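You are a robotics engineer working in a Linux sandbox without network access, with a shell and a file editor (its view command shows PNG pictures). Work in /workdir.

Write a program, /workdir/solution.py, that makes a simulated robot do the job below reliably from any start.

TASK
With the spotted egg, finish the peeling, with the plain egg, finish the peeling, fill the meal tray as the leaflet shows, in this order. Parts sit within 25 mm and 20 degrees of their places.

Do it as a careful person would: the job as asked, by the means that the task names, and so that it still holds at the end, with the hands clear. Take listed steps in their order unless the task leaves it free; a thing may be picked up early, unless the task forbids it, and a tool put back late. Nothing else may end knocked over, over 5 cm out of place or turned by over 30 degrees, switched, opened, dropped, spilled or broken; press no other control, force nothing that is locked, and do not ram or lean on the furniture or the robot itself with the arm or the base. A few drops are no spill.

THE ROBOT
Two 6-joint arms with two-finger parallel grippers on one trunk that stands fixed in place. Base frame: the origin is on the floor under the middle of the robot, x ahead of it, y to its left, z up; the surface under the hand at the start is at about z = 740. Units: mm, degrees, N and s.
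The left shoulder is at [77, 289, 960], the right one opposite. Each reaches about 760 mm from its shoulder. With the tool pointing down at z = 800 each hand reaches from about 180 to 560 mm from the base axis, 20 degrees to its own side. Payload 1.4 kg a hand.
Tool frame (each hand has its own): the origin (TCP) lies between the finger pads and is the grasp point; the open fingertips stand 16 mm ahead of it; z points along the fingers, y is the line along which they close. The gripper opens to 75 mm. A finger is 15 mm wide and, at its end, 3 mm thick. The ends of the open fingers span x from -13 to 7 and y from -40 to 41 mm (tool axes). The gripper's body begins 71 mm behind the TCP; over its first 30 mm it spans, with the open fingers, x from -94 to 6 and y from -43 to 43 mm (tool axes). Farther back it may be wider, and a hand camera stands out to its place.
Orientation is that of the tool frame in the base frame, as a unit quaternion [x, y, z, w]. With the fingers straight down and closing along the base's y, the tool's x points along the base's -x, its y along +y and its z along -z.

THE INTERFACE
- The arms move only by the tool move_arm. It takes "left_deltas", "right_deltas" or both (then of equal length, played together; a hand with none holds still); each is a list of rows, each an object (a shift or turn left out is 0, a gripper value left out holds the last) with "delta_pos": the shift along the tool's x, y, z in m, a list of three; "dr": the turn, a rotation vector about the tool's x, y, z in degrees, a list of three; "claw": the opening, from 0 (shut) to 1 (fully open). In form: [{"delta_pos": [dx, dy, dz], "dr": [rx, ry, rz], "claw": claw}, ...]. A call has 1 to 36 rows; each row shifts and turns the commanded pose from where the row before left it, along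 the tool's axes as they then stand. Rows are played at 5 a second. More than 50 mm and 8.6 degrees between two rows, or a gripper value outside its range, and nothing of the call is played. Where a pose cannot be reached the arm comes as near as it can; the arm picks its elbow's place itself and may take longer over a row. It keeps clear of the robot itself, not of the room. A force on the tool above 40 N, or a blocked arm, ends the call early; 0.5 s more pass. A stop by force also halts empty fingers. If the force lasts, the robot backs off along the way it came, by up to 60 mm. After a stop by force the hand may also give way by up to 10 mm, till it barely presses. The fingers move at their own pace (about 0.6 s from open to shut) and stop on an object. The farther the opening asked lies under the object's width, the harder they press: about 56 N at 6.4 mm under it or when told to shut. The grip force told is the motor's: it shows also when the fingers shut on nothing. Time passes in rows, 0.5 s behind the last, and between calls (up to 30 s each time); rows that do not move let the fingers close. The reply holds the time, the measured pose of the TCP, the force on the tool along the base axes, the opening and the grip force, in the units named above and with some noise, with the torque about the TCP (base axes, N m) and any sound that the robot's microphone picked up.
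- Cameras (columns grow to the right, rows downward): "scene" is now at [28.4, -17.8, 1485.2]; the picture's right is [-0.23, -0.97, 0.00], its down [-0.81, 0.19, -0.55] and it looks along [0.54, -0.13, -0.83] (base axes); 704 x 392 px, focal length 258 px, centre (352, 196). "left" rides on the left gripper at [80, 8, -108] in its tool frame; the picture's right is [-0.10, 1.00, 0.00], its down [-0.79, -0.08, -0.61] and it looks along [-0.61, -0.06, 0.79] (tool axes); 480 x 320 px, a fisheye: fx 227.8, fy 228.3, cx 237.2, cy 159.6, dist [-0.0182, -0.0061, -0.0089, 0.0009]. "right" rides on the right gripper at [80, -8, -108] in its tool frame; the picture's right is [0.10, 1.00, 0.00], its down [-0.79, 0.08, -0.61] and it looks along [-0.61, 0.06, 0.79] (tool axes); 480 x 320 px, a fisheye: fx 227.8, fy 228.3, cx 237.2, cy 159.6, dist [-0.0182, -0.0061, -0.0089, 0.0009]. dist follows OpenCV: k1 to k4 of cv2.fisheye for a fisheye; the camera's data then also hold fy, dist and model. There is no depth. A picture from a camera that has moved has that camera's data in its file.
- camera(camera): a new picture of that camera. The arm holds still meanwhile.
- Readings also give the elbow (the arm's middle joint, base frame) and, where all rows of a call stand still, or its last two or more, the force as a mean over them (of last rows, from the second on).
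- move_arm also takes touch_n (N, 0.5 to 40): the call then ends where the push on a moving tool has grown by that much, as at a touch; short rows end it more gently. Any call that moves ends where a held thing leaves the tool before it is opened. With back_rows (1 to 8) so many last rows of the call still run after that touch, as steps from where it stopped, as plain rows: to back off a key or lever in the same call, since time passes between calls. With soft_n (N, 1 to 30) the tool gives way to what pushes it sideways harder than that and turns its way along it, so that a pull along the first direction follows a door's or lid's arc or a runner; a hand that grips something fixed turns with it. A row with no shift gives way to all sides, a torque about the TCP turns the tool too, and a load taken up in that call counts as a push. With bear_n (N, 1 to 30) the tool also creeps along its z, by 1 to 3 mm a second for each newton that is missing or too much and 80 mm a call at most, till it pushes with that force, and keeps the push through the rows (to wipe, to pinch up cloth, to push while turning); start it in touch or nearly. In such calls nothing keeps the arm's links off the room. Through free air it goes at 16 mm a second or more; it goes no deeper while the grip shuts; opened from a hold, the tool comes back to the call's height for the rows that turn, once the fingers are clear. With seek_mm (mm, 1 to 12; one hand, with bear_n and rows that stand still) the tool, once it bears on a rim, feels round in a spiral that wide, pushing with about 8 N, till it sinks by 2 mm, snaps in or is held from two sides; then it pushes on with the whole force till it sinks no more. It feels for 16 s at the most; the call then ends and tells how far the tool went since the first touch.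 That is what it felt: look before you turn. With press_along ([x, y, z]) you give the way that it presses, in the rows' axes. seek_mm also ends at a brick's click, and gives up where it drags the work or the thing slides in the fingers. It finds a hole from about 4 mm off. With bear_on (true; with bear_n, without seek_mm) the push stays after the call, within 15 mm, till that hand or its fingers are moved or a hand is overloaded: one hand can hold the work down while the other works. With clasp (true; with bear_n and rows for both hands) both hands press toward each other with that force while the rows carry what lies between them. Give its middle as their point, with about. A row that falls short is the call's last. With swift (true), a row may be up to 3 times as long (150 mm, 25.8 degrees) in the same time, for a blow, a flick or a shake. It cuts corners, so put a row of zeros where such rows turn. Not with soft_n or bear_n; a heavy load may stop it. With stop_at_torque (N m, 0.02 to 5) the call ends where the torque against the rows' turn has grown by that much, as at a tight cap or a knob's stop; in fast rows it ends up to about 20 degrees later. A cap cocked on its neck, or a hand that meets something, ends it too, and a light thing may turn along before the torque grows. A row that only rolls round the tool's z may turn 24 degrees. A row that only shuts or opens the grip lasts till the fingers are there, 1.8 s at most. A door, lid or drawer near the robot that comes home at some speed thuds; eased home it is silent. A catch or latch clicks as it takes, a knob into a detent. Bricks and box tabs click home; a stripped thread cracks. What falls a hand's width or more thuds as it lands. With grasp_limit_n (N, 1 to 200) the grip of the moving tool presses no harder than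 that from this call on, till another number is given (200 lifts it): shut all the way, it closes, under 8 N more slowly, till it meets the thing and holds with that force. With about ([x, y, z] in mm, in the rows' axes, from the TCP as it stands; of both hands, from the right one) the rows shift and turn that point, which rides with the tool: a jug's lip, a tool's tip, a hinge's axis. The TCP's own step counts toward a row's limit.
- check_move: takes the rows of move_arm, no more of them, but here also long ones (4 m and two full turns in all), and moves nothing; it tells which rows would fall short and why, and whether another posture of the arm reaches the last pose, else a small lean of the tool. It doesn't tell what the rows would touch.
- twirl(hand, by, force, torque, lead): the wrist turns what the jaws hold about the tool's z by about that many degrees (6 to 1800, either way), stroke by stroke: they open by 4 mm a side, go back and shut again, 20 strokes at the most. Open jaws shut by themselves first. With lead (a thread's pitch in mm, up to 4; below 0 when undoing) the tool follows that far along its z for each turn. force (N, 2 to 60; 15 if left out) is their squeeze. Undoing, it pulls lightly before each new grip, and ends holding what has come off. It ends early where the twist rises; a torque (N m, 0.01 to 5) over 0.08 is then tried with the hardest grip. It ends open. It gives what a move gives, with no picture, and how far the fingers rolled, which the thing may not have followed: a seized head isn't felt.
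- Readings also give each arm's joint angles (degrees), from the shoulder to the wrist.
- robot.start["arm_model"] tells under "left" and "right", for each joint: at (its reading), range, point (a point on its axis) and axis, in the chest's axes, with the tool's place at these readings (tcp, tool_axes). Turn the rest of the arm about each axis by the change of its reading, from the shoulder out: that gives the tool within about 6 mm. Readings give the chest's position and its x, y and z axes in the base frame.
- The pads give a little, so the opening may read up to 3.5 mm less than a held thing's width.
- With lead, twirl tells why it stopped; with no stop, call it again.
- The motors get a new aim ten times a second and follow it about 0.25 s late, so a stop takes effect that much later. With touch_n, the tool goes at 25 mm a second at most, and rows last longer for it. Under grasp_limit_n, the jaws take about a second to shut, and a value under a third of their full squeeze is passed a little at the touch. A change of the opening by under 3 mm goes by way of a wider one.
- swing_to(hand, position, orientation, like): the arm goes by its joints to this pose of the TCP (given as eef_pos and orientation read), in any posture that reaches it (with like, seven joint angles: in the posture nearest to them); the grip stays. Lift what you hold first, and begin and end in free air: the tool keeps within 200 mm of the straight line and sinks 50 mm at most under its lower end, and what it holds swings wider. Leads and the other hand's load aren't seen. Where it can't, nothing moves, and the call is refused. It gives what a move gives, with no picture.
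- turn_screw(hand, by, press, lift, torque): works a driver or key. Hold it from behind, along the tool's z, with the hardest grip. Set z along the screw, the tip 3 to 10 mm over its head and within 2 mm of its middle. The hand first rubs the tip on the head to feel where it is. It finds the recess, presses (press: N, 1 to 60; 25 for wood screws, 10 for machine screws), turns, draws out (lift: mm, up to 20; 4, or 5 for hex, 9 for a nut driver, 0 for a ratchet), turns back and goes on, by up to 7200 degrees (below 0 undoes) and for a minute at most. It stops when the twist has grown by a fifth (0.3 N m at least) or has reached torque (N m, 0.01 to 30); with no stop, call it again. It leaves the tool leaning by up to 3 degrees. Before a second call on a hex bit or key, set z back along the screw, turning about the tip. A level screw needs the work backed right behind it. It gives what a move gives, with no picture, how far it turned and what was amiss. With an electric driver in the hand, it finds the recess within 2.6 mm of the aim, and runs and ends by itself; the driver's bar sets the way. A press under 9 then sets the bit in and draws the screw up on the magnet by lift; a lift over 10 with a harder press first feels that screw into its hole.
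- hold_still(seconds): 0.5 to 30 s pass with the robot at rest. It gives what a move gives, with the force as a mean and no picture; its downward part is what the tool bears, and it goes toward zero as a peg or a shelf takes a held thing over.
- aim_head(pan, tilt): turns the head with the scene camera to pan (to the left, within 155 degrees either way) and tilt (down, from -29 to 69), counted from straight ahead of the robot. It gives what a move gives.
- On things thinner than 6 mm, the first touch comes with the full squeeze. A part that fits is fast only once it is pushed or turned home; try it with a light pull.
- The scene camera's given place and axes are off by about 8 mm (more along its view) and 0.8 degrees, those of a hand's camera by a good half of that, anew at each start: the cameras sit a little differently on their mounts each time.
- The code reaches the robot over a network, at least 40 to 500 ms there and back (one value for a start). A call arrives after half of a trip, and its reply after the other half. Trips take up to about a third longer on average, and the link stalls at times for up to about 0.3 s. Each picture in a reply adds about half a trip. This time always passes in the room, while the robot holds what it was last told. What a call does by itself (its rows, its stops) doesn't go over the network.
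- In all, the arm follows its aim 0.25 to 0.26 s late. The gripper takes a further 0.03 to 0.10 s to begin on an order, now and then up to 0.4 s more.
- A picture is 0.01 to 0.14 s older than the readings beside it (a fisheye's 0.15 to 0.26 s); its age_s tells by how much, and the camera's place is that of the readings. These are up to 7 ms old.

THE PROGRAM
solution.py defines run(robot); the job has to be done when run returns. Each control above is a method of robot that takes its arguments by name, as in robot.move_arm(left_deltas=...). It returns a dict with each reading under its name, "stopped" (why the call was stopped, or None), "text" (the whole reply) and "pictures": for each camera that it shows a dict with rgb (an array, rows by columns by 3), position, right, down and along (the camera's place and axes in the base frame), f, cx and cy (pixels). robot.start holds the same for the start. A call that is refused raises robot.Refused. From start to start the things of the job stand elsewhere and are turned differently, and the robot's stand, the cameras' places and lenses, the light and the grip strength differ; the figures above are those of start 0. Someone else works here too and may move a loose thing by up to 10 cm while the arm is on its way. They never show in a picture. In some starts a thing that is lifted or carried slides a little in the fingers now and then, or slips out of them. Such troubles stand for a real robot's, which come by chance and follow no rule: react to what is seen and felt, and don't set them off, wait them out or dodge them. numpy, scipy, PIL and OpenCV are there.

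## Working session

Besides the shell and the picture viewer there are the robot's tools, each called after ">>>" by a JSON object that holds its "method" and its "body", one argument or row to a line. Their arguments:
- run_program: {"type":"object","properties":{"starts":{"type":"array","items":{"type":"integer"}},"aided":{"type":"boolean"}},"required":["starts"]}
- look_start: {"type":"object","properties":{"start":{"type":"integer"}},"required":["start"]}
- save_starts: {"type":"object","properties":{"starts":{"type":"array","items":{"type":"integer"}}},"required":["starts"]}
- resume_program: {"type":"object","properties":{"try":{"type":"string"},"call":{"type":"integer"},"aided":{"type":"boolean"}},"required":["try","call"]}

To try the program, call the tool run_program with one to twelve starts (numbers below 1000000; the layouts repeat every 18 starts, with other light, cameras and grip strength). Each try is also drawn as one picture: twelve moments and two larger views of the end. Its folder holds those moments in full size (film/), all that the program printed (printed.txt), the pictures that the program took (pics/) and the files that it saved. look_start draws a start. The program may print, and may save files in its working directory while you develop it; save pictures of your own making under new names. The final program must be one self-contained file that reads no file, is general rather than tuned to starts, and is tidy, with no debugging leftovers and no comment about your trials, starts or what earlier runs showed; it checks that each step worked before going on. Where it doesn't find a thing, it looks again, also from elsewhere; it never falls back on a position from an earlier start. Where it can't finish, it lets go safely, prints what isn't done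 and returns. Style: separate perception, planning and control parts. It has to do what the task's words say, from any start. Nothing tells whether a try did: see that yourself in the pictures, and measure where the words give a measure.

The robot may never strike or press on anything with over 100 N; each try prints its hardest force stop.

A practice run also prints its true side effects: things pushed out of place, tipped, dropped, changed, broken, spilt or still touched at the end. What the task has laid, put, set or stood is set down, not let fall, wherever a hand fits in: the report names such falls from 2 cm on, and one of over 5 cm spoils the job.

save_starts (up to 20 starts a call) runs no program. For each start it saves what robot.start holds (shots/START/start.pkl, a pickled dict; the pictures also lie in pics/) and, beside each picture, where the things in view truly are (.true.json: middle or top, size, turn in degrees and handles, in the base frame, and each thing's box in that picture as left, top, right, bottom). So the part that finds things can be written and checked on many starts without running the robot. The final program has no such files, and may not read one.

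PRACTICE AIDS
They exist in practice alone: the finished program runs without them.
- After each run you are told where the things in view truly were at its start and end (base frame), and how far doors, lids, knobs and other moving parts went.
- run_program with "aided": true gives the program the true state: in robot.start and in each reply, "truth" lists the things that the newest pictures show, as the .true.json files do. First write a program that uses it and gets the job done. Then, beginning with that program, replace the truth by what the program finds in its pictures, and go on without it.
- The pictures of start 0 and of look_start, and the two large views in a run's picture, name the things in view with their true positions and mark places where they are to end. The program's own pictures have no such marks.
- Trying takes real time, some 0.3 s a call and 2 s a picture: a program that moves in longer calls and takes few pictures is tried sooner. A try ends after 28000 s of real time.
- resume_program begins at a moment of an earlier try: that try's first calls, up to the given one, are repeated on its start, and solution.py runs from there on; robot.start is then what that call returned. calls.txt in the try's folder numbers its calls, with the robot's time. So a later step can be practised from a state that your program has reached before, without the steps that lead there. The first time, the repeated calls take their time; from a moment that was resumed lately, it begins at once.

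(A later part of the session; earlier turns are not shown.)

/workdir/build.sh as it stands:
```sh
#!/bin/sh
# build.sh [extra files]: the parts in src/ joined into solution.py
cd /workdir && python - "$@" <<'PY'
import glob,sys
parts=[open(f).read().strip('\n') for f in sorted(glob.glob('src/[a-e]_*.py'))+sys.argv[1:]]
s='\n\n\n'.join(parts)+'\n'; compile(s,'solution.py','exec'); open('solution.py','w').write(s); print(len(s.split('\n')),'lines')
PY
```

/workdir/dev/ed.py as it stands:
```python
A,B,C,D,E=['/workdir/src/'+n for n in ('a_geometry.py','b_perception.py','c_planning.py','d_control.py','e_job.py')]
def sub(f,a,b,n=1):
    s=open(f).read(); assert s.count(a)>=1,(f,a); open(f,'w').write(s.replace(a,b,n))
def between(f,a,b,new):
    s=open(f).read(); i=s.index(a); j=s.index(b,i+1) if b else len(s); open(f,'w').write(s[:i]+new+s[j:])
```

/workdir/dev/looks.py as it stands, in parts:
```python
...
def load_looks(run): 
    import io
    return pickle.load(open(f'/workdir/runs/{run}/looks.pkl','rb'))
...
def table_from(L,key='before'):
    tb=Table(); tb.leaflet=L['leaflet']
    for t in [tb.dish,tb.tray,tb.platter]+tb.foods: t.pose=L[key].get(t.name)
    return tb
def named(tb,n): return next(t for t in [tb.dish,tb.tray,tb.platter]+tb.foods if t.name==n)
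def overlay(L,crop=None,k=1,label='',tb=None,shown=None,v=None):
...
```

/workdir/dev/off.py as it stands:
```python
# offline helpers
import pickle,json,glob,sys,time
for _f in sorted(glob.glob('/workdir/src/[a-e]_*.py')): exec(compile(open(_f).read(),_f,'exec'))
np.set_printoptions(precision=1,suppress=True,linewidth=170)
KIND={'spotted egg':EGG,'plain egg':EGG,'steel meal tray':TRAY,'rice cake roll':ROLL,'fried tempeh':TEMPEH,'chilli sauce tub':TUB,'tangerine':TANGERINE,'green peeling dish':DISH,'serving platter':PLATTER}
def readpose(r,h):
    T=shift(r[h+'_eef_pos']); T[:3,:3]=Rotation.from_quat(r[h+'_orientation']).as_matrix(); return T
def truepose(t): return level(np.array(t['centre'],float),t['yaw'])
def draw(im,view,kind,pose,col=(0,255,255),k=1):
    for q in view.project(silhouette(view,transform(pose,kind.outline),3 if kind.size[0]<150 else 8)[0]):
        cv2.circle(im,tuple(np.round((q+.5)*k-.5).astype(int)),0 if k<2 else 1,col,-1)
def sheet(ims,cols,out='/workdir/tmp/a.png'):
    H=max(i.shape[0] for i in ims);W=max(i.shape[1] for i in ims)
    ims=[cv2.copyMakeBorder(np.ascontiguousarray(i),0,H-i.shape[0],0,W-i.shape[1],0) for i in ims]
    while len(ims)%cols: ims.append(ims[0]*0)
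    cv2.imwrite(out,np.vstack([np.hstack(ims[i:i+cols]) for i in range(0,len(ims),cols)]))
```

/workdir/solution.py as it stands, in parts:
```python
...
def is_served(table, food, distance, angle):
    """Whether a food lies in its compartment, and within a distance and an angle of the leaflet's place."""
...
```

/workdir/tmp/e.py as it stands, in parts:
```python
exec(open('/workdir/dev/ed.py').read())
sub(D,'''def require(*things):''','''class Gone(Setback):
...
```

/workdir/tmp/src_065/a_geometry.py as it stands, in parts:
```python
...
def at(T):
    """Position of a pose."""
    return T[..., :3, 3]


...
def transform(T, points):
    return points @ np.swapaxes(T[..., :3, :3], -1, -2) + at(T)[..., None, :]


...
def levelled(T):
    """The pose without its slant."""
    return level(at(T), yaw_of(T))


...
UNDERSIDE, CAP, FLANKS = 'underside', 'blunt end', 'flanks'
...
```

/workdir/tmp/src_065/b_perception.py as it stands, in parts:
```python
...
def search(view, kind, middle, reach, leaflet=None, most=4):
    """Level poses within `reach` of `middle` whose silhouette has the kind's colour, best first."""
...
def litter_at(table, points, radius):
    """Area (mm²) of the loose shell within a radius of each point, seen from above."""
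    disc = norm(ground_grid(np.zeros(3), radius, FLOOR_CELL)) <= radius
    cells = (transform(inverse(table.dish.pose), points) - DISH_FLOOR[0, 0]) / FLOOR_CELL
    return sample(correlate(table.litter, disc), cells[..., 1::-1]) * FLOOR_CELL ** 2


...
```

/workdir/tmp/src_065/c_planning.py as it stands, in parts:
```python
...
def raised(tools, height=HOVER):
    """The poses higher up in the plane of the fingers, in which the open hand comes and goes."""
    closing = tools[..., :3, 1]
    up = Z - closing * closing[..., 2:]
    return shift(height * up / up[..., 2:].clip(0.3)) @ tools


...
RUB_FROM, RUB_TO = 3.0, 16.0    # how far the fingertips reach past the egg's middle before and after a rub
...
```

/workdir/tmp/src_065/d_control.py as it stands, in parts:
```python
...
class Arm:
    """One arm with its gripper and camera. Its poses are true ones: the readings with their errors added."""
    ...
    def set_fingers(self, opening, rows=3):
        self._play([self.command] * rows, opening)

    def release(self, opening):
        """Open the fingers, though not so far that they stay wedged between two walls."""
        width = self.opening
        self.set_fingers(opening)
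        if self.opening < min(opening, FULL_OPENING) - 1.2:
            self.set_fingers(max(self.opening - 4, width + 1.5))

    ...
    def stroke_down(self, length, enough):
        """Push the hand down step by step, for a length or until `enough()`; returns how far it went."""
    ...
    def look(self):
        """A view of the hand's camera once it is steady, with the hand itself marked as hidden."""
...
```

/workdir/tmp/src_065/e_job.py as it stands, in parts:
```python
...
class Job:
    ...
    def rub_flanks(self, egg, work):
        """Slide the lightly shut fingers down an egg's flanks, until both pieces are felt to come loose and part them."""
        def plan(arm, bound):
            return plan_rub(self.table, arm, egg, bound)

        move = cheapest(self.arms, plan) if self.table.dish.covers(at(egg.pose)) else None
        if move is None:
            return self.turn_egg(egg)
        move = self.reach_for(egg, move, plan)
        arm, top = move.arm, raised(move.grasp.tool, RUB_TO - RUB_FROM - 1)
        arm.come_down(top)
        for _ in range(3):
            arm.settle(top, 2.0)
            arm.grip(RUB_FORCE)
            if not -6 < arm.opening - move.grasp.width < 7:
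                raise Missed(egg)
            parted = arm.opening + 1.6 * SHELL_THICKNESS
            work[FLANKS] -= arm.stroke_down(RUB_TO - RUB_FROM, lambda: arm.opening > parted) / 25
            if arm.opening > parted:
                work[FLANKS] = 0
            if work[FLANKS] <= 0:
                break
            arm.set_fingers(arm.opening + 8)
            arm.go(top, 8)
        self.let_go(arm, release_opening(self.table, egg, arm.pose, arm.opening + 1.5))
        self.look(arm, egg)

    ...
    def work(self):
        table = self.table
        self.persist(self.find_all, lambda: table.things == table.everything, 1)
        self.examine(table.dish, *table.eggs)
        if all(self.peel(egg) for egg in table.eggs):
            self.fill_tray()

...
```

View /workdir/tmp/a.png

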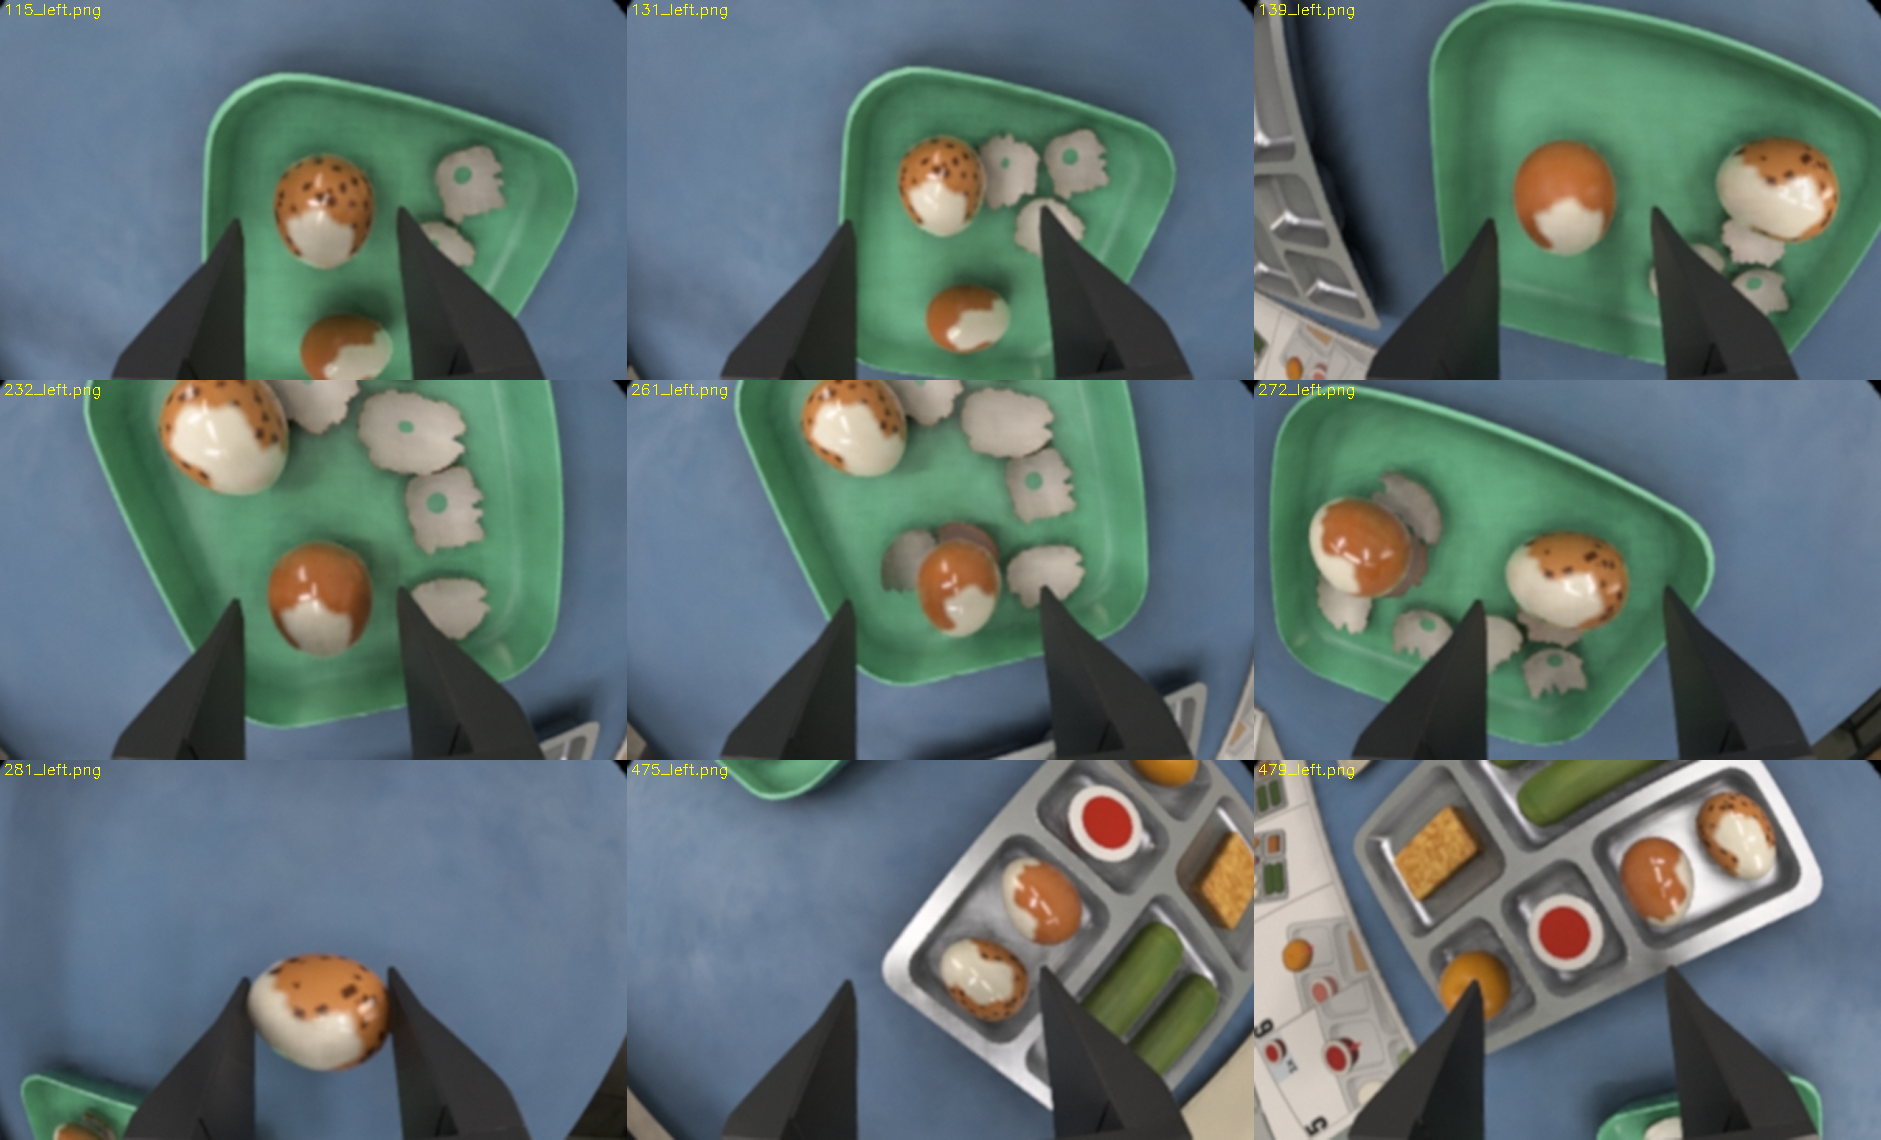

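```bash
cd /workdir; head -40 dev/replay.py; for r in $(grep -l "pressed" runs/0[2-6]*/trace.txt | cut -d/ -f2 | cut -d_ -f1 | uniq -c | awk '{print $2":"$1}'); do echo -n "$r "; done; echo; grep -h -E "grip 2 |pressed|RUB" $(grep -l "pressed" runs/0[3-6]*/trace.txt | tail -6) | cut -c1-120 | head -70; sed -n '/^def inspect/,/^def /p' src/b_perception.py; sed -n 470,480p src/b_perception.py; grep -n "FLOOR_CELL\|DISH_FLOOR" src/a_geometry.py
```

```text
# replay.py run... : per-look refit of foods from the truth plus noise; errors in the frame of the nearest vessel
exec(open('/workdir/dev/looks.py').read().split("if __name__")[0])
rng=np.random.default_rng(0); R={}; ims=[]
kinds=sys.argv[1].split(',')
for run in sys.argv[2:]:
    for i,L in enumerate(load_looks(run)):
        ves=[n for n in L['shown'] if n in('dish','tray','platter')]
        if not ves or L['held'] or not L['truth']: continue
        v,tool,_=view_of(L); tb=table_from(L,'after'); V=named(tb,ves[0]); t=[t for t in L['truth'] if KIND.get(t['name']) is V.kind]
        if not t: continue
        F=V.pose@inverse(turned_like(truepose(t[0]),V.kind,V.pose)); F[2,3]=0
        for th in tb.foods:
            c=[t for t in L['truth'] if KIND.get(t['name']) is th.kind and (th.kind is not EGG or t['name']==th.name)]
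            if not c or th.kind.name not in kinds: continue
            t=min(c,key=lambda t:norm(t['centre']-at(th.pose))); T=F@truepose(t)
            if gap_to(Thing('',th.kind,T),at(tool))>60 or share_in_view(v,Thing('',th.kind,T))<.6: continue
            roll=np.degrees(np.arctan2(th.pose[2,1],th.pose[2,2]))
            th.pose=nudged(T@turn(X,roll*(th.kind is EGG)),rng.normal(size=6)*[4,4,0,0,0,8])
            t0=time.time(); f=fit_close_up(v,tb,th,th.pose,(.3,.3)); dt=time.time()-t0
            u=unit((at(T)-at(v.pose))*[1,1,0]); e=at(f.pose)-at(T); dy=wrap(yaw_of(f.pose)-yaw_of(T),th.kind.period or 1e-9)
            ok=is_plausible(v,th.kind,f); R.setdefault(th.kind.name,[]).append((dot(e,u),dot(e,np.cross(Z,u)),dy,f.agreeing,ok,dt))
            if not ok or norm(e[:2])>5 or abs(dy)>20:
                th.pose=f.pose; ims.append(overlay(L,(th.name,65),1.4,'%s:%d %.2f %d %d'%(run.split('t')[-1],i,f.agreeing,norm(e),dy),tb,[th.name]*int(ok)))
for k,r in R.items():
    r=np.array(r); print(k,len(r),'median',np.median(r,0)[:3],'p90',np.percentile(abs(r[:,:3]),90,0),'agree p5 %.2f ok %.2f t %.2f'%(np.percentile(r[:,3],5),r[:,4].mean(),r[:,5].mean()))
print(len(ims),'bad'); ims and sheet(ims[:28],7)
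020:4 023:4 028:4 029:4 041:12 043:12 047:2 051:6 052:6 
 58 t84 RUB spotted egg [0. 1. 1.] up [-0.1  1.   9.9]
 99 t146 RUB spotted egg [0. 0. 1.] up [-0.4  1.1  9.9]
108 t158 grip 2 l[522, 207, 777](r470 c98 l-1 t0) opening 43.2 force 1.6
113 t163 pressed 13.3 l[522, 206, 763](r471 c98 l-1 t-1) opening 43.4
118 t173 grip 2 l[521, 207, 777](r470 c98 l-1 t0) opening 47.6 force 1.8
125 t182 pressed 16.8 l[519, 205, 761](r469 c98 l-2 t0) opening 45.5
130 t187 RUB spotted egg [ 0.   0.  -0.2] up [0.1 1.3 9.9]
168 t244 RUB plain egg [0. 1. 1.] up [ 0.1 -3.3  9.4]
208 t303 RUB plain egg [0. 0. 1.] up [ 0.  -3.4  9.4]
222 t329 grip 2 l[492, 129, 777](r465 c-101 l1 t-5) opening 43.8 force 4.2
229 t338 pressed 15.3 l[492, 131, 762](r463 c-101 l1 t-3) opening 46.2
233 t347 grip 2 l[494, 130, 779](r465 c-102 l1 t-4) opening 45.2 force 6.2
241 t358 pressed 15.4 l[490, 134, 762](r460 c-102 l1 t-3) opening 44.3
246 t363 RUB plain egg [ 0.   0.  -0.2] up [-0.4 -2.4  9.7]
 60 t104 RUB spotted egg [0. 1. 1.] up [-0.2  0.8 10. ]
100 t184 RUB spotted egg [0. 0. 1.] up [ 0.2 -5.3  8.5]
110 t201 grip 2 l[497, 258, 777](r439 c90 l-5 t0) opening 43.7 force 3.9
117 t211 pressed 16.2 l[498, 257, 762](r440 c90 l-5 t-1) opening 45.4
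123 t224 grip 2 l[500, 258, 780](r441 c90 l-6 t0) opening 46.4 force 1.2
130 t234 pressed 18.4 l[500, 256, 762](r441 c90 l-5 t-2) opening 44.7
135 t241 RUB spotted egg [ 0.   0.  -0.4] up [ 0.2 -2.9  9.6]
189 t335 RUB plain egg [0. 1. 1.] up [-0.1  0.9 10. ]
227 t405 RUB plain egg [0. 0. 1.] up [-0.1 -3.7  9.3]
236 t420 grip 2 l[515, 181, 778](r470 c-110 l-1 t0) opening 43.2 force 3.0
242 t429 pressed 13.2 l[518, 181, 765](r473 c-110 l-2 t1) opening 46.6
247 t436 RUB plain egg [0 0 0] up [ 0.3 -3.6  9.3]
 64 t96 RUB spotted egg [0. 1. 1.] up [ 0.3  0.7 10. ]
103 t160 RUB spotted egg [0. 0. 1.] up [-0.4  1.2  9.9]
114 t176 grip 2 l[522, 206, 778](r471 c97 l-2 t0) opening 43.2 force 5.7
120 t184 pressed 14.7 l[522, 204, 763](r472 c97 l-2 t-1) opening 46.5
125 t190 RUB spotted egg [0 0 0] up [ 0.1  0.3 10. ]
177 t269 RUB plain egg [0. 1. 1.] up [-0.1 -3.4  9.4]
217 t333 RUB plain egg [0. 0. 1.] up [-0.2 -3.6  9.3]
228 t348 grip 2 l[537, 155, 777](r498 c-96 l2 t0) opening 43.5 force 6.1
235 t356 pressed 14.7 l[537, 154, 763](r499 c-96 l2 t1) opening 43.5
240 t367 grip 2 l[538, 155, 779](r499 c-96 l2 t0) opening 46.0 force 5.8
247 t375 pressed 18.4 l[539, 157, 761](r499 c-96 l1 t1) opening 43.7
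252 t381 RUB plain egg [ 0.   0.  -0.3] up [ 0.2 -3.4  9.4]
 59 t94 RUB spotted egg [0.4 1.  1. ] up [-0.6 -6.3  7.7]
116 t176 RUB spotted egg [0. 1. 1.] up [ 0.2 -2.2  9.8]
154 t238 RUB spotted egg [0. 0. 1.] up [-0.3  0.9 10. ]
166 t256 grip 2 l[519, 333, 776](r460 c-81 l-1 t0) opening 43.2 force 4.5
172 t265 pressed 17.3 l[518, 333, 760](r459 c-80 l-2 t1) opening 46.5
177 t271 RUB spotted egg [0 0 0] up [-0.4 -3.4  9.4]
218 t339 RUB plain egg [0. 1. 1.] up [ 0.1 -3.3  9.4]
261 t410 RUB plain egg [0. 0. 1.] up [0.2 3.2 9.5]
274 t437 grip 2 l[512, 240, 776](r456 c85 l-2 t0) opening 43.2 force 5.3
280 t444 pressed 13.8 l[513, 239, 762](r457 c85 l-2 t-1) opening 43.4
285 t456 grip 2 l[514, 242, 781](r457 c85 l-2 t0) opening 46.5 force 5.4
292 t466 pressed 16.3 l[512, 242, 766](r455 c85 l-2 t0) opening 45.1
297 t472 RUB plain egg [ 0.   0.  -0.2] up [ 0.3 -4.5  8.9]
 65 t91 RUB spotted egg [0. 1. 1.] up [0.7 3.1 9.5]
109 t152 RUB spotted egg [0. 0. 1.] up [-0.4 -3.6  9.3]
122 t167 grip 2 l[527, 213, 775](r474 c-95 l-2 t0) opening 43.2 force 2.6
128 t174 pressed 15.9 l[529, 214, 760](r476 c-95 l-2 t1) opening 46.6
133 t180 RUB spotted egg [0 0 0] up [ 0.8 -3.9  9.2]
173 t243 RUB plain egg [0. 1. 1.] up [-0.1  1.  10. ]
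227 t323 RUB plain egg [0.  0.6 1. ] up [-0.1 -3.7  9.3]
270 t389 RUB plain egg [0. 0. 1.] up [-0.3 -3.5  9.4]
286 t414 grip 2 l[518, 135, 778](r486 c78 l-2 t0) opening 43.3 force 3.0
292 t420 pressed 13.4 l[516, 136, 765](r484 c78 l-1 t0) opening 43.6
298 t431 grip 2 l[520, 135, 779](r488 c78 l-1 t0) opening 45.6 force 6.1
304 t438 pressed 13.6 l[525, 134, 763](r493 c78 l-1 t-2) opening 44.4
309 t443 RUB plain egg [ 0.   0.  -0.1] up [-0.  -5.9  8.1]
 47 t69 RUB spotted egg [0. 1. 1.] up [-0.2  0.9 10. ]
 86 t130 RUB spotted egg [0. 0. 1.] up [-0.2  1.1  9.9]
 96 t144 grip 2 l[523, 257, 776](r465 c109 l-1 t0) opening 43.4 force 2.7
102 t151 pressed 16.5 l[525, 255, 759](r467 c109 l-2 t0) opening 46.3
107 t157 RUB spotted egg [0 0 0] up [ 0.2  0.7 10. ]
159 t233 RUB plain egg [0. 1. 1.] up [-0.2 -3.3  9.4]
def inspect(view, table, tool, doubt, wanted=(), held=None):
    """Update the things near the hand from a picture of its camera, searching widely for the wanted ones.
    Returns the things shown and the error found in the tool's height and tilt."""
    def near(things, limit):
        close = [thing for thing in things if thing.pose is not None and thing is not held
                 and (thing in wanted or gap_to(thing, at(tool)) < limit)]
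        return sorted(close, key=lambda thing: (thing not in wanted, gap_to(thing, at(tool))))

    shown, corrected, gauge = [], tool, None
    for thing in near(table.vessels, 110) + near(table.foods, 140):
        if thing not in wanted and share_in_view(view, table, thing) < (0.35 if thing.kind in HOLLOWS else 0.62):
            continue
        gauged = gauge is not None and gap_to(gauge, at(thing.pose)) < 45
        fit = find_close_up(view, table, thing, (0.3, 0.3) if gauged else doubt, SEARCH_REACH if thing in wanted else 40)
        if fit is None or thing not in wanted and not is_telling(thing, fit, tool):
            continue
        if gauge is None or thing in wanted[:1] and not gauged:
            change = nudged(corrected, levelling_step(table, thing, fit.pose, corrected)) @ inverse(corrected)
            view, fit.pose, corrected, gauge = view.moved(change), change @ fit.pose, change @ corrected, thing
        note_pose(table, thing, steadied(view, thing, fit) if thing.kind is EGG else fit.pose)
        if thing.kind not in HOLLOWS:
            push_back_leaflet(table, thing)
        shown.append(thing)
    if all(egg in shown and egg not in table.contents(table.tray) for egg in table.eggs):
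        tell_eggs_apart(view, table)
    if table.dish in shown:
        note_litter(view, table)
    return shown, step_between(tool, corrected)


def tell_eggs_apart(view, table):
    size = int(4.5 * view.focal[0] / norm(at(pose) - at(view.pose))) * 2 + 1
    disc = cv2.getStructuringElement(cv2.MORPH_ELLIPSE, (size, size))
    dips = np.minimum(np.log(cv2.medianBlur(view.rgb[..., 0].copy(), size + 4) + 6.0) - view.log_red,
                      cv2.morphologyEx(view.log_red, cv2.MORPH_BLACKHAT, disc))
    pixels, facing = egg_pixels(view, pose @ turn(X, np.arange(-6, 7, 3)))
    brown = (facing * sample(view.seen, pixels) > 0.6) & ~EGG_BARE & (sample(view.orange, pixels) > 0.5)
    return np.mean(sample(dips, pixels)[brown] > 0.2) if brown.sum() > 60 else np.nan


def note_litter(view, table):
    """Update the map of loose shell wherever the picture shows the dish's floor."""
260:FLOOR_CELL = 2.0
261:DISH_FLOOR = ground_grid((HOLLOWS[DISH][0] + 3 - DISH.half[2]) * Z, DISH.half[:2] - 12, FLOOR_CELL)
363:        self.litter = np.zeros(DISH_FLOOR.shape[:2])    # 1 where loose shell was last seen on the dish's floor
```

```bash
cd /workdir && cat > tmp/flank.py <<'EOF'
exec(open('/workdir/dev/looks.py').read().split("if __name__")[0])
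import re
from multiprocessing import Pool
def one(f):
    run=f.split('/')[-2]; lines=open(f).read().split('\n'); out=[]
    try: Ls=load_looks(run)
    except Exception: return out
    last=None; ev=None
    for l in lines:
        m=re.search(r'look#(\d+)',l)
        if m:
            i=int(m.group(1))
            if ev and ev['p']:
                L0,L1=Ls[ev['i']],Ls[i]
                if 'litter' in L0 and L0['wanted']:
                    t0,t1=table_from(L0,'after'),table_from(L1,'after'); t0.litter=L0['litter']*1.; t1.litter=L1['litter']*1.
                    e0=named(t0,L0['wanted'][0])
                    beside=transform(levelled(e0.pose),np.outer([30,-30],Y))
                    gain=litter_at(t1,beside,26)-litter_at(t0,beside,26)
                    felt=ev['p'][-1][1]-ev['g'][len(ev['p'])-1]
                    im=overlay(L1,(e0.name,75),1.2,'%s %d/%d f%.1f n%d'%(run[:3]+run[9:],*gain,felt,len(ev['p'])),shown=[])
                    out.append((run,i,len(ev['p']),felt,sum(p[0] for p in ev['p']),gain,'dish' in L1['shown'],im))
            ev=None; last=i
        elif 'grip 2 ' in l:
            ev=ev or dict(i=last,g=[],p=[]); ev['g'].append(float(re.search(r'opening ([\d.]+)',l).group(1)))
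        elif ' pressed ' in l and ev:
            ev['p'].append((float(re.search(r'pressed ([-\d.]+)',l).group(1)),float(re.search(r'opening ([\d.]+)',l).group(1))))
    return out
fs=[f for f in sorted(glob.glob('/workdir/runs/0[4-6]*/trace.txt')+glob.glob('/workdir/runs/02[89]*/trace.txt')) if ' pressed ' in open(f).read()]
with Pool(6) as p: R=sum(p.map(one,fs),[])
F=[r for r in R if r[3]>2.72 and r[4]<25]; O=[r for r in R if not(r[3]>2.72 and r[4]<25)]
print(len(F),len(O))
for name,S in (('felt',F),('other',O)):
    S.sort(key=lambda r:r[5].min()); print(name,[(int(r[5].min()),round(r[3],1),int(r[4])) for r in S])
print('first strokes not felt',sorted(round(r[3],1) for r in O if r[2]==1))
sheet([r[-1] for r in F[:20]]+[r[-1] for r in O[:20]],10)
EOF
python tmp/flank.py
```

```text
43 51
felt [(-386, 2.9, 12), (-239, 3.1, 18), (-145, 3.7, 16), (-132, 3.3, 16), (-16, 3.4, 15), (-4, 3.6, 17), (0, 2.8, 17), (0, 4.0, 20), (0, 4.5, 15), (0, 3.6, 16), (0, 3.8, 16), (0, 3.9, 15), (0, 3.5, 16), (0, 3.0, 17), (0, 3.4, 14), (0, 3.5, 13), (0, 3.2, 13), (0, 2.9, 16), (0, 2.9, 10), (0, 3.9, 12), (0, 3.4, 16), (0, 3.4, 15), (0, 3.6, 17), (0, 3.7, 16), (0, 3.5, 12), (0, 2.9, 10), (0, 3.3, 17), (0, 4.2, 15), (0, 4.3, 15), (0, 3.0, 12), (0, 3.1, 15), (25, 2.9, 15), (30, 2.9, 10), (36, 3.3, 14), (37, 3.3, 15), (48, 3.4, 12), (56, 3.1, 17), (63, 3.1, 17), (72, 3.4, 13), (80, 3.4, 15), (92, 3.1, 16), (192, 2.8, 16), (292, 3.1, 13)]
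other [(-274, -2.3, 33), (-171, -0.9, 30), (-151, -0.4, 32), (-100, -2.9, 31), (-73, -2.7, 35), (-60, -2.8, 32), (-46, -1.4, 31), (-33, -1.3, 17), (-33, -5.5, 36), (-19, 0.0, 33), (-10, -2.4, 29), (-10, -1.5, 33), (-6, 0.1, 31), (-5, -0.2, 27), (-3, -2.8, 30), (-2, -2.4, 34), (0, -0.9, 36), (0, -2.8, 36), (0, -1.2, 27), (0, 1.2, 16), (0, -0.5, 35), (0, -1.3, 32), (0, -0.9, 36), (0, -3.5, 39), (0, -2.6, 33), (0, -3.0, 34), (0, -1.2, 34), (0, -2.0, 36), (0, -0.3, 15), (0, -1.3, 28), (0, -0.5, 30), (0, -1.1, 32), (0, -2.4, 29), (0, -2.9, 33), (0, -2.2, 33), (0, -2.0, 34), (0, -2.1, 31), (0, -1.4, 30), (0, -1.7, 34), (0, -1.4, 30), (0, -1.4, 33), (0, -0.8, 28), (0, -4.5, 36), (0, 0.5, 34), (0, -2.5, 33), (22, 1.1, 28), (26, -2.1, 30), (46, -0.8, 31), (62, 0.2, 32), (92, -2.1, 26), (276, 1.8, 14)]
first strokes not felt [-1.3, -0.3, 1.2, 1.8]
```

View /workdir/tmp/a.png

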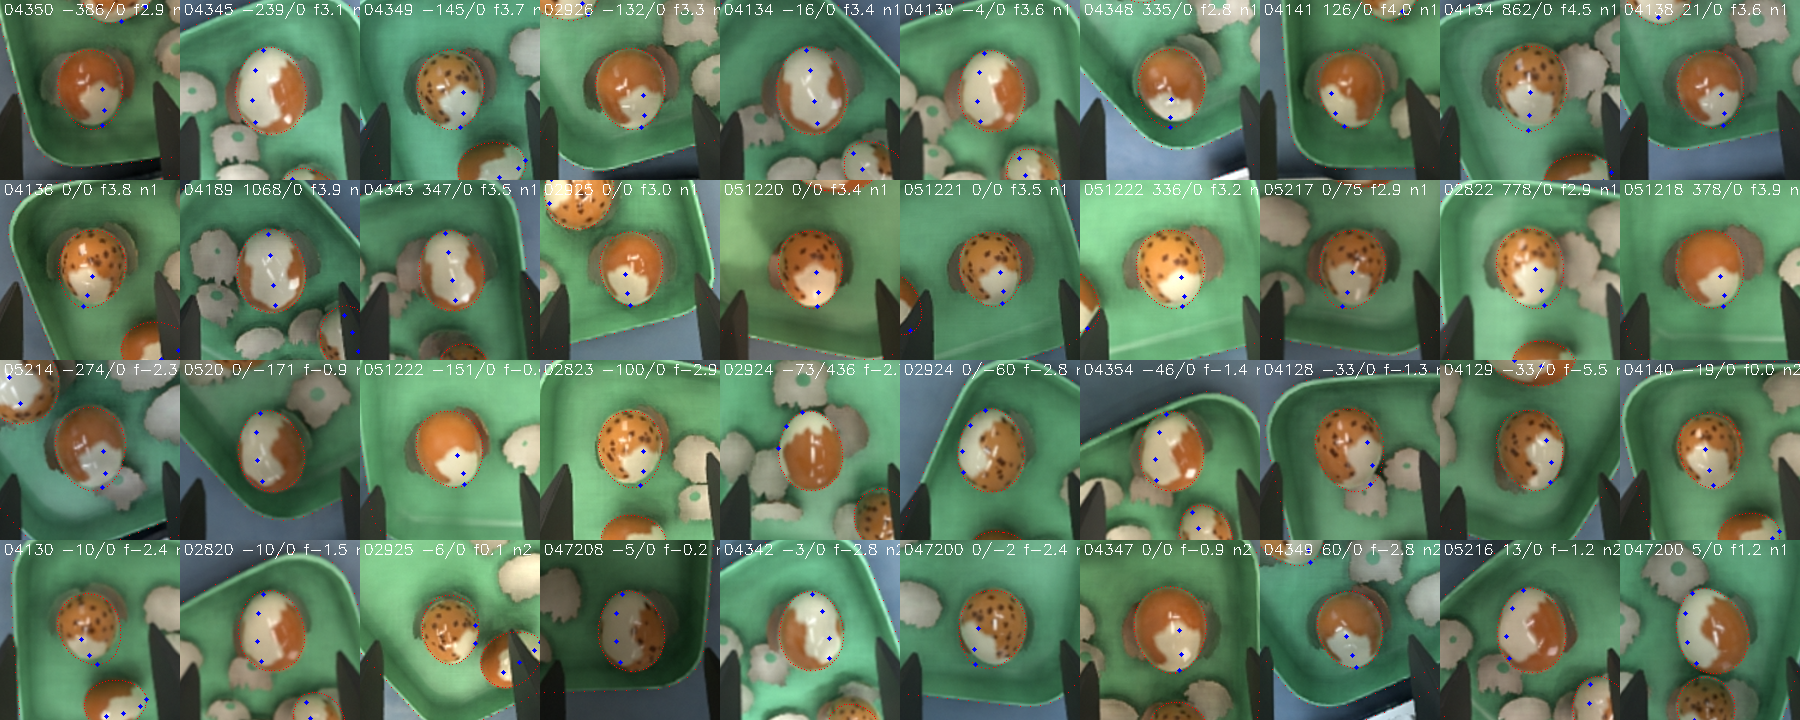

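```bash
cd /workdir && paste <(grep camera runs/066_start292/calls.txt | head -20) <(ls runs/066_start292/pics/*.png | sed 's/.*\///' | tail -n +4 | head -20); sed -n 88,112p runs/066_start292/calls.txt | tr '\n' ';'; sed -n '/def _take/,/def fly/p' src/d_control.py | head -150; sed -n '/def settle/,/def rest_on_floor/p' src/d_control.py
```

```text
3 4.3 s camera	003_scene.png
6 10.6 s camera	007_left.png
9 14.0 s camera	010_left.png
14 18.8 s camera	016_left.png
23 29.5 s camera	027_left.png
35 44.8 s camera	042_left.png
38 50.9 s camera	046_left.png
47 61.2 s camera	057_left.png
50 65.2 s camera	060_left.png
53 67.9 s camera	064_left.png
62 82.3 s camera	075_left.png
65 85.7 s camera	078_left.png
77 100.7 s camera	093_left.png
80 106.1 s camera	097_left.png
89 116.3 s camera	107_left.png
92 119.2 s camera	111_left.png
96 123.0 s camera	115_left.png
110 139.4 s camera	131_left.png
113 145.9 s camera	135_left.png
117 150.3 s camera	139_left.png
88 116.2 s move_arm;89 116.3 s camera;90 118.3 s move_arm;91 119.1 s move_arm;92 119.2 s camera;93 121.3 s move_arm;94 122.1 s move_arm;95 122.9 s move_arm;96 123.0 s camera;97 124.2 s move_arm;98 125.6 s move_arm;99 126.6 s move_arm;100 127.4 s move_arm;101 129.6 s move_arm;102 130.6 s move_arm;103 132.0 s move_arm;104 132.9 s move_arm;105 133.9 s move_arm;106 135.3 s move_arm;107 137.3 s move_arm;108 138.5 s move_arm;109 139.3 s move_arm;110 139.4 s camera;111 145.0 s move_arm;112 145.8 s move_arm;    def _take(self, reply):
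        self.reading = shift(reply[self.hand + '_eef_pos'])
        self.reading[:3, :3] = Rotation.from_quat(reply[self.hand + '_orientation']).as_matrix()
        self.opening = reply[self.hand + '_opening']

    def bias(self, tools):
        """The step from tool poses as they are read to the true ones."""
        away = norm(at(tools) - at(self.measured_at)) + 5 * angle_between(tools, self.measured_at)
        error = joint_slopes(self.hand, tools) @ self.joint_errors + np.multiply.outer(ramp(away, 700, 80), self.unexplained)
        return error @ np.eye(6)[2:5]

    def correct(self, step, gauged):
        """Take note of a measured error of the tool's pose; one `gauged` on a vessel also tells of the joints."""
        slopes, error = joint_slopes(self.hand, self.reading), step_between(self.reading, nudged(self.pose, step))[2:5]
        if gauged:
            self.gaugings.append(np.c_[slopes, error] / GAUGE_DOUBT[:, None])
            rows = np.vstack([*self.gaugings, np.c_[np.diag(1 / JOINT_DOUBT), np.zeros(6)]])
            self.joint_errors = np.linalg.lstsq(rows[:, :-1], rows[:, -1], rcond=None)[0]
        self.unexplained, self.measured_at = error - slopes @ self.joint_errors, self.reading

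    @property
    def pose(self):
        return nudged(self.reading, self.bias(self.reading))

    @property
    def aim(self):
        """The pose that the arm was last told to take."""
        untrimmed = nudged(self.command, -self.trim)
        return nudged(untrimmed, self.bias(untrimmed))

    def as_read(self, tools):
        return nudged(tools, -self.bias(nudged(tools, -self.bias(tools))))

    def reach_margin(self, tools, *changes):
        """The least margin of tool poses, and of those that the changes make of them."""
        tools = nudged(tools, -self.bias(tools))
        return np.min([reach_margin(self.hand, poses) for poses in (tools, *(change(tools) for change in changes))], 0)

    def _within_reach(self, commands):
        inward = unit((arm_base(self.hand) - at(commands)) * [1, 1, 0])
        for _ in range(25):
            commands = shift(inward * (joints(self.hand, commands)[1] < LEAST_SPARE)[:, None]) @ commands
        return commands

    def _play(self, commands, opening=None, **options):
        """Send a row for each commanded pose."""
        rows, before = [], self.command
        for command in commands:
            step = step_between(np.eye(4), inverse(before) @ command)
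            count = int(max(norm(step[:3]) / 49, norm(step[3:]) / 8.4)) + 1
            for pose in nudged(np.eye(4), np.outer(np.arange(count), step / count)):
                rows.append({'delta_pos': (pose[:3, :3].T @ step[:3] / count / 1000).tolist(), 'dr': (step[3:] / count).tolist()})
            before = command
        if opening is not None:
            rows[0]['claw'] = float(np.clip(opening / FULL_OPENING, 0, 1))
        for first in range(0, len(rows), 36):
            try:
                reply = self.robot.move_arm(**{self.hand + '_deltas': rows[first:first + 36]}, **options)
            except self.robot.Refused as refusal:
                raise Setback(f'a move of the {self.hand} arm was refused: {refusal}') from refusal
            self._take(reply)
            if reply['stopped'] or 'out of reach' in reply['text']:
                self.command, self.trim = self.reading, np.zeros(6)
                raise Setback(f"the {self.hand} arm stopped: {reply['stopped'] or 'out of reach'}")
        self.command = commands[-1]

    def follow(self, path, opening=None):
        self._play(self._within_reach(nudged(self.as_read(path), self.trim)), opening)

    def fly(self, path, sag, opening=None):
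    def settle(self, goal, tolerance=1.3, axes=(1, 1, 1)):
        """Correct the command until the tool is at a pose, along the given base axes."""
        for _ in range(3):
            miss = step_between(self.pose, goal) * np.r_[axes, 1, 1, 1]
            if norm(miss[:3]) < tolerance:
                return
            self.trim = (self.trim + 0.9 * miss).clip([-14] * 3 + [-4] * 3, [14] * 3 + [4] * 3)
            self.go(goal, 8)

    def rise(self, height):
        """Lift the hand straight up by about a height, however far it hangs behind."""
        goal = lifted(self.pose, height)
        self.go(goal, 10)
        short = at(goal)[2] - at(self.pose)[2]
        if short > 12:
            self.go(lifted(goal, short), 10)

    def come_over(self, goal, height, above, opening=None):
        """Come to rest exactly at above(goal, height), from somewhat higher up."""
        self.take_up_slack()
        now = at(self.pose)[2] - at(goal)[2]
        if norm(at(above(goal, now)) - at(self.pose)) > 3 or angle_between(self.pose, goal) > 3:
            self.go(above(goal, max(now, height)), 15, opening)
        self.go(above(goal, height), 15, opening)
        self.settle(above(goal, height), 2.0, (1, 1, 0))

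    def come_down(self, goal):
        """Bring the open hand down on a pose from just above it."""
        self.take_up_slack()
        start = raised(goal, at(self.pose)[2] - at(goal)[2])
        if norm(at(start) - at(self.pose)) > 1.5:
            self.go(start, 8)
            self.settle(start, 1.5, (1, 1, 0))
        self.go(goal, 9)

    def set_fingers(self, opening, rows=3):
        self._play([self.command] * rows, opening)

    def release(self, opening):
        """Open the fingers, though not so far that they stay wedged between two walls."""
        width = self.opening
        self.set_fingers(opening)
        if self.opening < min(opening, FULL_OPENING) - 1.2:
            self.set_fingers(max(self.opening - 4, width + 1.5))

    def grip(self, force):
        self._play([self.command] * 2, 0, grasp_limit_n=force)
        self.wait_for_fingers()

    def wait_for_fingers(self):
        for _ in range(5):
            before = self.opening
            self._play([self.command] * 2)
            if abs(self.opening - before) < 0.6:
                return

    def _pressing(self, pose, depth):
        """The aim with which the tool presses straight down at a pose. The soft joints
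        give way outward under a load, so that aim lies inward as well as below."""
        inward = unit((arm_base(self.hand) - at(pose)) * [1, 1, 0])
        return shift(depth * (OUTWARD_DRIFT * inward - Z)) @ pose

    def stroke_down(self, length, enough):
        """Push the hand down step by step, for a length or until `enough()`; returns how far it went."""
        start, gone, depth = self.pose, 0.0, 5.0
        while gone < length and depth < 36 and not enough():
            depth += 4
            self.go(self._pressing(lifted(start, -gone), depth), 6)
            gone, depth = at(start)[2] - at(self.pose)[2], depth + gone - (at(start)[2] - at(self.pose)[2])
        self.go(self.pose, 12)
        return gone

    def rest_on_floor(self, pose, depth):
```

```bash
cd /workdir && cat > dev/rubprobe.py <<'EOF'
def run(robot):
    arm = Arm(robot, 'left'); print('gripped', at(arm.pose), arm.opening)
    go = arm.go
    def g(*a): go(*a); print('  z %.1f open %.1f' % (at(arm.pose)[2], arm.opening))
    arm.go = g
    arm.stroke_down(13, lambda: False)
    arm.release(60); arm.go(raised(arm.pose, 60), 15); arm.set_fingers(75, 2); arm.look()
EOF
./build.sh dev/rubprobe.py
```

```text
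2799 lines
```

>>> {"method": "resume_program", "body": {
  "try": "066_start292",
  "call": 102
}}

```text
start 292: the program ran to its end; ended at 143 s after 10 calls; force stops 0; side effects: none; picture: runs/067_start292/film.png
truly, at the start (base frame, mm): spotted egg middle [540.0, 320.0, 765.0], turned -16.0 degrees; plain egg middle [535.0, 238.0, 765.0], turned 9.0 degrees; steel meal tray middle [570.0, -22.0, 753.0], turned 7.0 degrees; rice cake roll middle [670.0, -275.0, 762.0], turned -90.0 degrees; rice cake roll middle [344.0, -167.0, 758.0], turned 56.0 degrees; fried tempeh middle [530.0, -235.0, 753.0], turned -85.0 degrees; chilli sauce tub middle [585.0, -407.0, 754.0], turned 100.0 degrees; tangerine middle [457.0, -255.0, 767.0], turned -90.0 degrees; green peeling dish middle [540.0, 280.0, 755.0], turned -90.0 degrees; serving platter middle [565.0, -275.0, 747.0], turned -90.0 degrees
truly, at the end (base frame, mm): spotted egg middle [506.0, 323.0, 765.0], turned -79.0 degrees; plain egg middle [536.0, 238.0, 765.0], turned 8.0 degrees; steel meal tray middle [570.0, -22.0, 753.0], turned 7.0 degrees; rice cake roll middle [670.0, -275.0, 762.0], turned -90.0 degrees; rice cake roll middle [344.0, -167.0, 758.0], turned 56.0 degrees; fried tempeh middle [530.0, -235.0, 753.0], turned -85.0 degrees; chilli sauce tub middle [585.0, -407.0, 754.0], turned 100.0 degrees; tangerine middle [457.0, -255.0, 767.0], turned -90.0 degrees; green peeling dish middle [541.0, 280.0, 755.0], turned -90.0 degrees; serving platter middle [565.0, -275.0, 747.0], turned -90.0 degrees
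gripped [502.2 332.2 773.8] 43.5
  z 770.3 open 43.5
  z 769.3 open 43.4
  z 767.9 open 45.8
  z 759.6 open 46.6
  z 760.0 open 46.4
  z 814.6 open 60.4
```

>>> {"method": "resume_program", "body": {
  "try": "066_start292",
  "call": 104
}}

```text
start 292: the program crashed; ended at 135 s after 1 calls; force stops 0; side effects: lunch a egg is still touched; shell lunch a is still touched; picture: runs/068_start292/film.png
truly, at the start (base frame, mm): spotted egg middle [540.0, 320.0, 765.0], turned -16.0 degrees; plain egg middle [535.0, 238.0, 765.0], turned 9.0 degrees; steel meal tray middle [570.0, -22.0, 753.0], turned 7.0 degrees; rice cake roll middle [670.0, -275.0, 762.0], turned -90.0 degrees; rice cake roll middle [344.0, -167.0, 758.0], turned 56.0 degrees; fried tempeh middle [530.0, -235.0, 753.0], turned -85.0 degrees; chilli sauce tub middle [585.0, -407.0, 754.0], turned 100.0 degrees; tangerine middle [457.0, -255.0, 767.0], turned -90.0 degrees; green peeling dish middle [540.0, 280.0, 755.0], turned -90.0 degrees; serving platter middle [565.0, -275.0, 747.0], turned -90.0 degrees
truly, at the end (base frame, mm): spotted egg middle [500.0, 324.0, 766.0], turned -78.0 degrees; plain egg middle [536.0, 238.0, 765.0], turned 8.0 degrees; steel meal tray middle [570.0, -22.0, 753.0], turned 7.0 degrees; rice cake roll middle [670.0, -275.0, 762.0], turned -90.0 degrees; rice cake roll middle [344.0, -167.0, 758.0], turned 56.0 degrees; fried tempeh middle [530.0, -235.0, 753.0], turned -85.0 degrees; chilli sauce tub middle [585.0, -407.0, 754.0], turned 100.0 degrees; tangerine middle [457.0, -255.0, 767.0], turned -90.0 degrees; green peeling dish middle [541.0, 280.0, 755.0], turned -90.0 degrees; serving platter middle [565.0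, -275.0, 747.0], turned -90.0 degrees
gripped [503.  332.4 770.3] 46.0
Traceback (most recent call last):
  File "solution.py", line 2797, in run
    arm.stroke_down(13, lambda: False)
    ~~~~~~~~~~~~~~~^^^^^^^^^^^^^^^^^^^
  File "solution.py", line 2182, in stroke_down
    self.go(self._pressing(lifted(start, -gone), depth), 6)
    ~~~~~~~^^^^^^^^^^^^^^^^^^^^^^^^^^^^^^^^^^^^^^^^^^^^^^^^
  File "solution.py", line 2795, in g
    def g(*a): go(*a); print('  z %.1f open %.1f' % (at(arm.pose)[2], arm.opening))
               ~~^^^^
  File "solution.py", line 2113, in go
    self.follow(straight(self.aim, goal, pace), opening)
    ~~~~~~~~~~~^^^^^^^^^^^^^^^^^^^^^^^^^^^^^^^^^^^^^^^^^
  File "solution.py", line 2099, in follow
    self._play(self._within_reach(nudged(self.as_read(path), self.trim)), opening)
    ~~~~~~~~~~^^^^^^^^^^^^^^^^^^^^^^^^^^^^^^^^^^^^^^^^^^^^^^^^^^^^^^^^^^^^^^^^^^^^
  File "solution.py", line 2095, in _play
    raise Setback(f"the {self.hand} arm stopped: {reply['stopped'] or 'out of reach'}")
<run_path>.Setback: the left arm stopped: stopped in row 3 (left hand): the held thing left the tool; the commanded pose is now the measured one
```

```bash
cd /workdir && python - <<'EOF'
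exec(open('dev/ed.py').read())
sub(D, '''    def stroke_down(self, length, enough):
        """Push the hand down step by step, for a length or until `enough()`; returns how far it went."""''',
'''    def stroke_down(self, length):
        """Push the hand down step by step, for a length if it isn't held up; returns how far it went."""''')
sub(D, "while gone < length and depth < 36 and not enough():", "while gone < length and depth < 36:")
sub(E, '''        """Slide the lightly shut fingers down an egg's flanks, until both pieces are felt to come loose and part them."""''',
'''        """Slide the lightly shut fingers down an egg's flanks, until a whole stroke leaves them parted by two loose pieces."""''')
sub(E, '''            work[FLANKS] -= arm.stroke_down(RUB_TO - RUB_FROM, lambda: arm.opening > parted) / 25
            if arm.opening > parted:
''', '''            stroke = arm.stroke_down(RUB_TO - RUB_FROM)
            work[FLANKS] -= stroke / 25
            if stroke >= RUB_TO - RUB_FROM and arm.opening > parted:
''')
EOF
awk 'length>130' src/*.py; grep -n "stroke_down\|is_served(" src/*.py
python - <<'EOF'
import re,glob,numpy as np
a=[];b=[]
for f in glob.glob('/workdir/runs/0[4-6]*/trace.txt'):
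    for l in open(f):
        m=re.search(r'SERVED (\w+) (egg|roll) \[(.*)\]',l)
        if m: (a if m.group(2)=='egg' else b).append(abs((float(m.group(3).split()[2])+90)%180-90))
for x in (a,b): print(len(x),np.histogram(x,[0,5,8,10,11,12,13,14,15,90])[0])
EOF
ls runs/067_start292/pics/*.png | tail -2
```

```text
src/c_planning.py:316:def is_served(table, food, distance, angle):
src/c_planning.py:482:        return sum(is_served(table, roll, 25, 20) for roll in rolls)
src/d_control.py:208:    def stroke_down(self, length):
src/e_job.py:395:            stroke = arm.stroke_down(RUB_TO - RUB_FROM)
src/e_job.py:455:            return is_served(table, food, 17, 15) and not food.fallen
src/e_job.py:467:            if is_served(table, food, 17, 15):
src/e_job.py:492:        if is_served(table, food, 60, 90):
src/e_job.py:493:            self.persist(step, lambda: food in self.shown and is_served(table, food, 15, 12), 2)
src/e_job.py:494:        return is_served(table, food, 19, 15)
src/e_job.py:541:        undone += [f'the {food.name} is not in its place' for food in self.table.foods if not is_served(self.table, food, 25, 20)]
106 [80 13  8  1  3  0  1  0  0]
114 [109   2   3   0   0   0   0   0   0]
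runs/067_start292/pics/135_left.png
```

```bash
cd /workdir && python - <<'EOF'
exec(open('dev/ed.py').read())
sub(E, "is_served(table, food, 17, 15)", "is_served(table, food, 17, 13)", 2)
sub(E, "is_served(table, food, 15, 12)", "is_served(table, food, 15, 11)")
sub(E, "is_served(table, food, 19, 15)", "is_served(table, food, 19, 13)")
EOF
./build.sh && cp -r src tmp/src_069 && cp solution.py tmp/solution_069.py; tail -12 solution.py
```

```text
2791 lines
        undone += [f'the {food.name} is not in its place' for food in self.table.foods if not is_served(self.table, food, 25, 20)]
        print('Not done: ' + '; '.join(undone) + '.' if undone else 'Both eggs are peeled and the tray is filled.')


def run(robot):
    job = Job(robot)
    try:
        job.work()
    except Exception as error:
        print('The work was broken off:', repr(error))
    job.withdraw()
    job.report()
```

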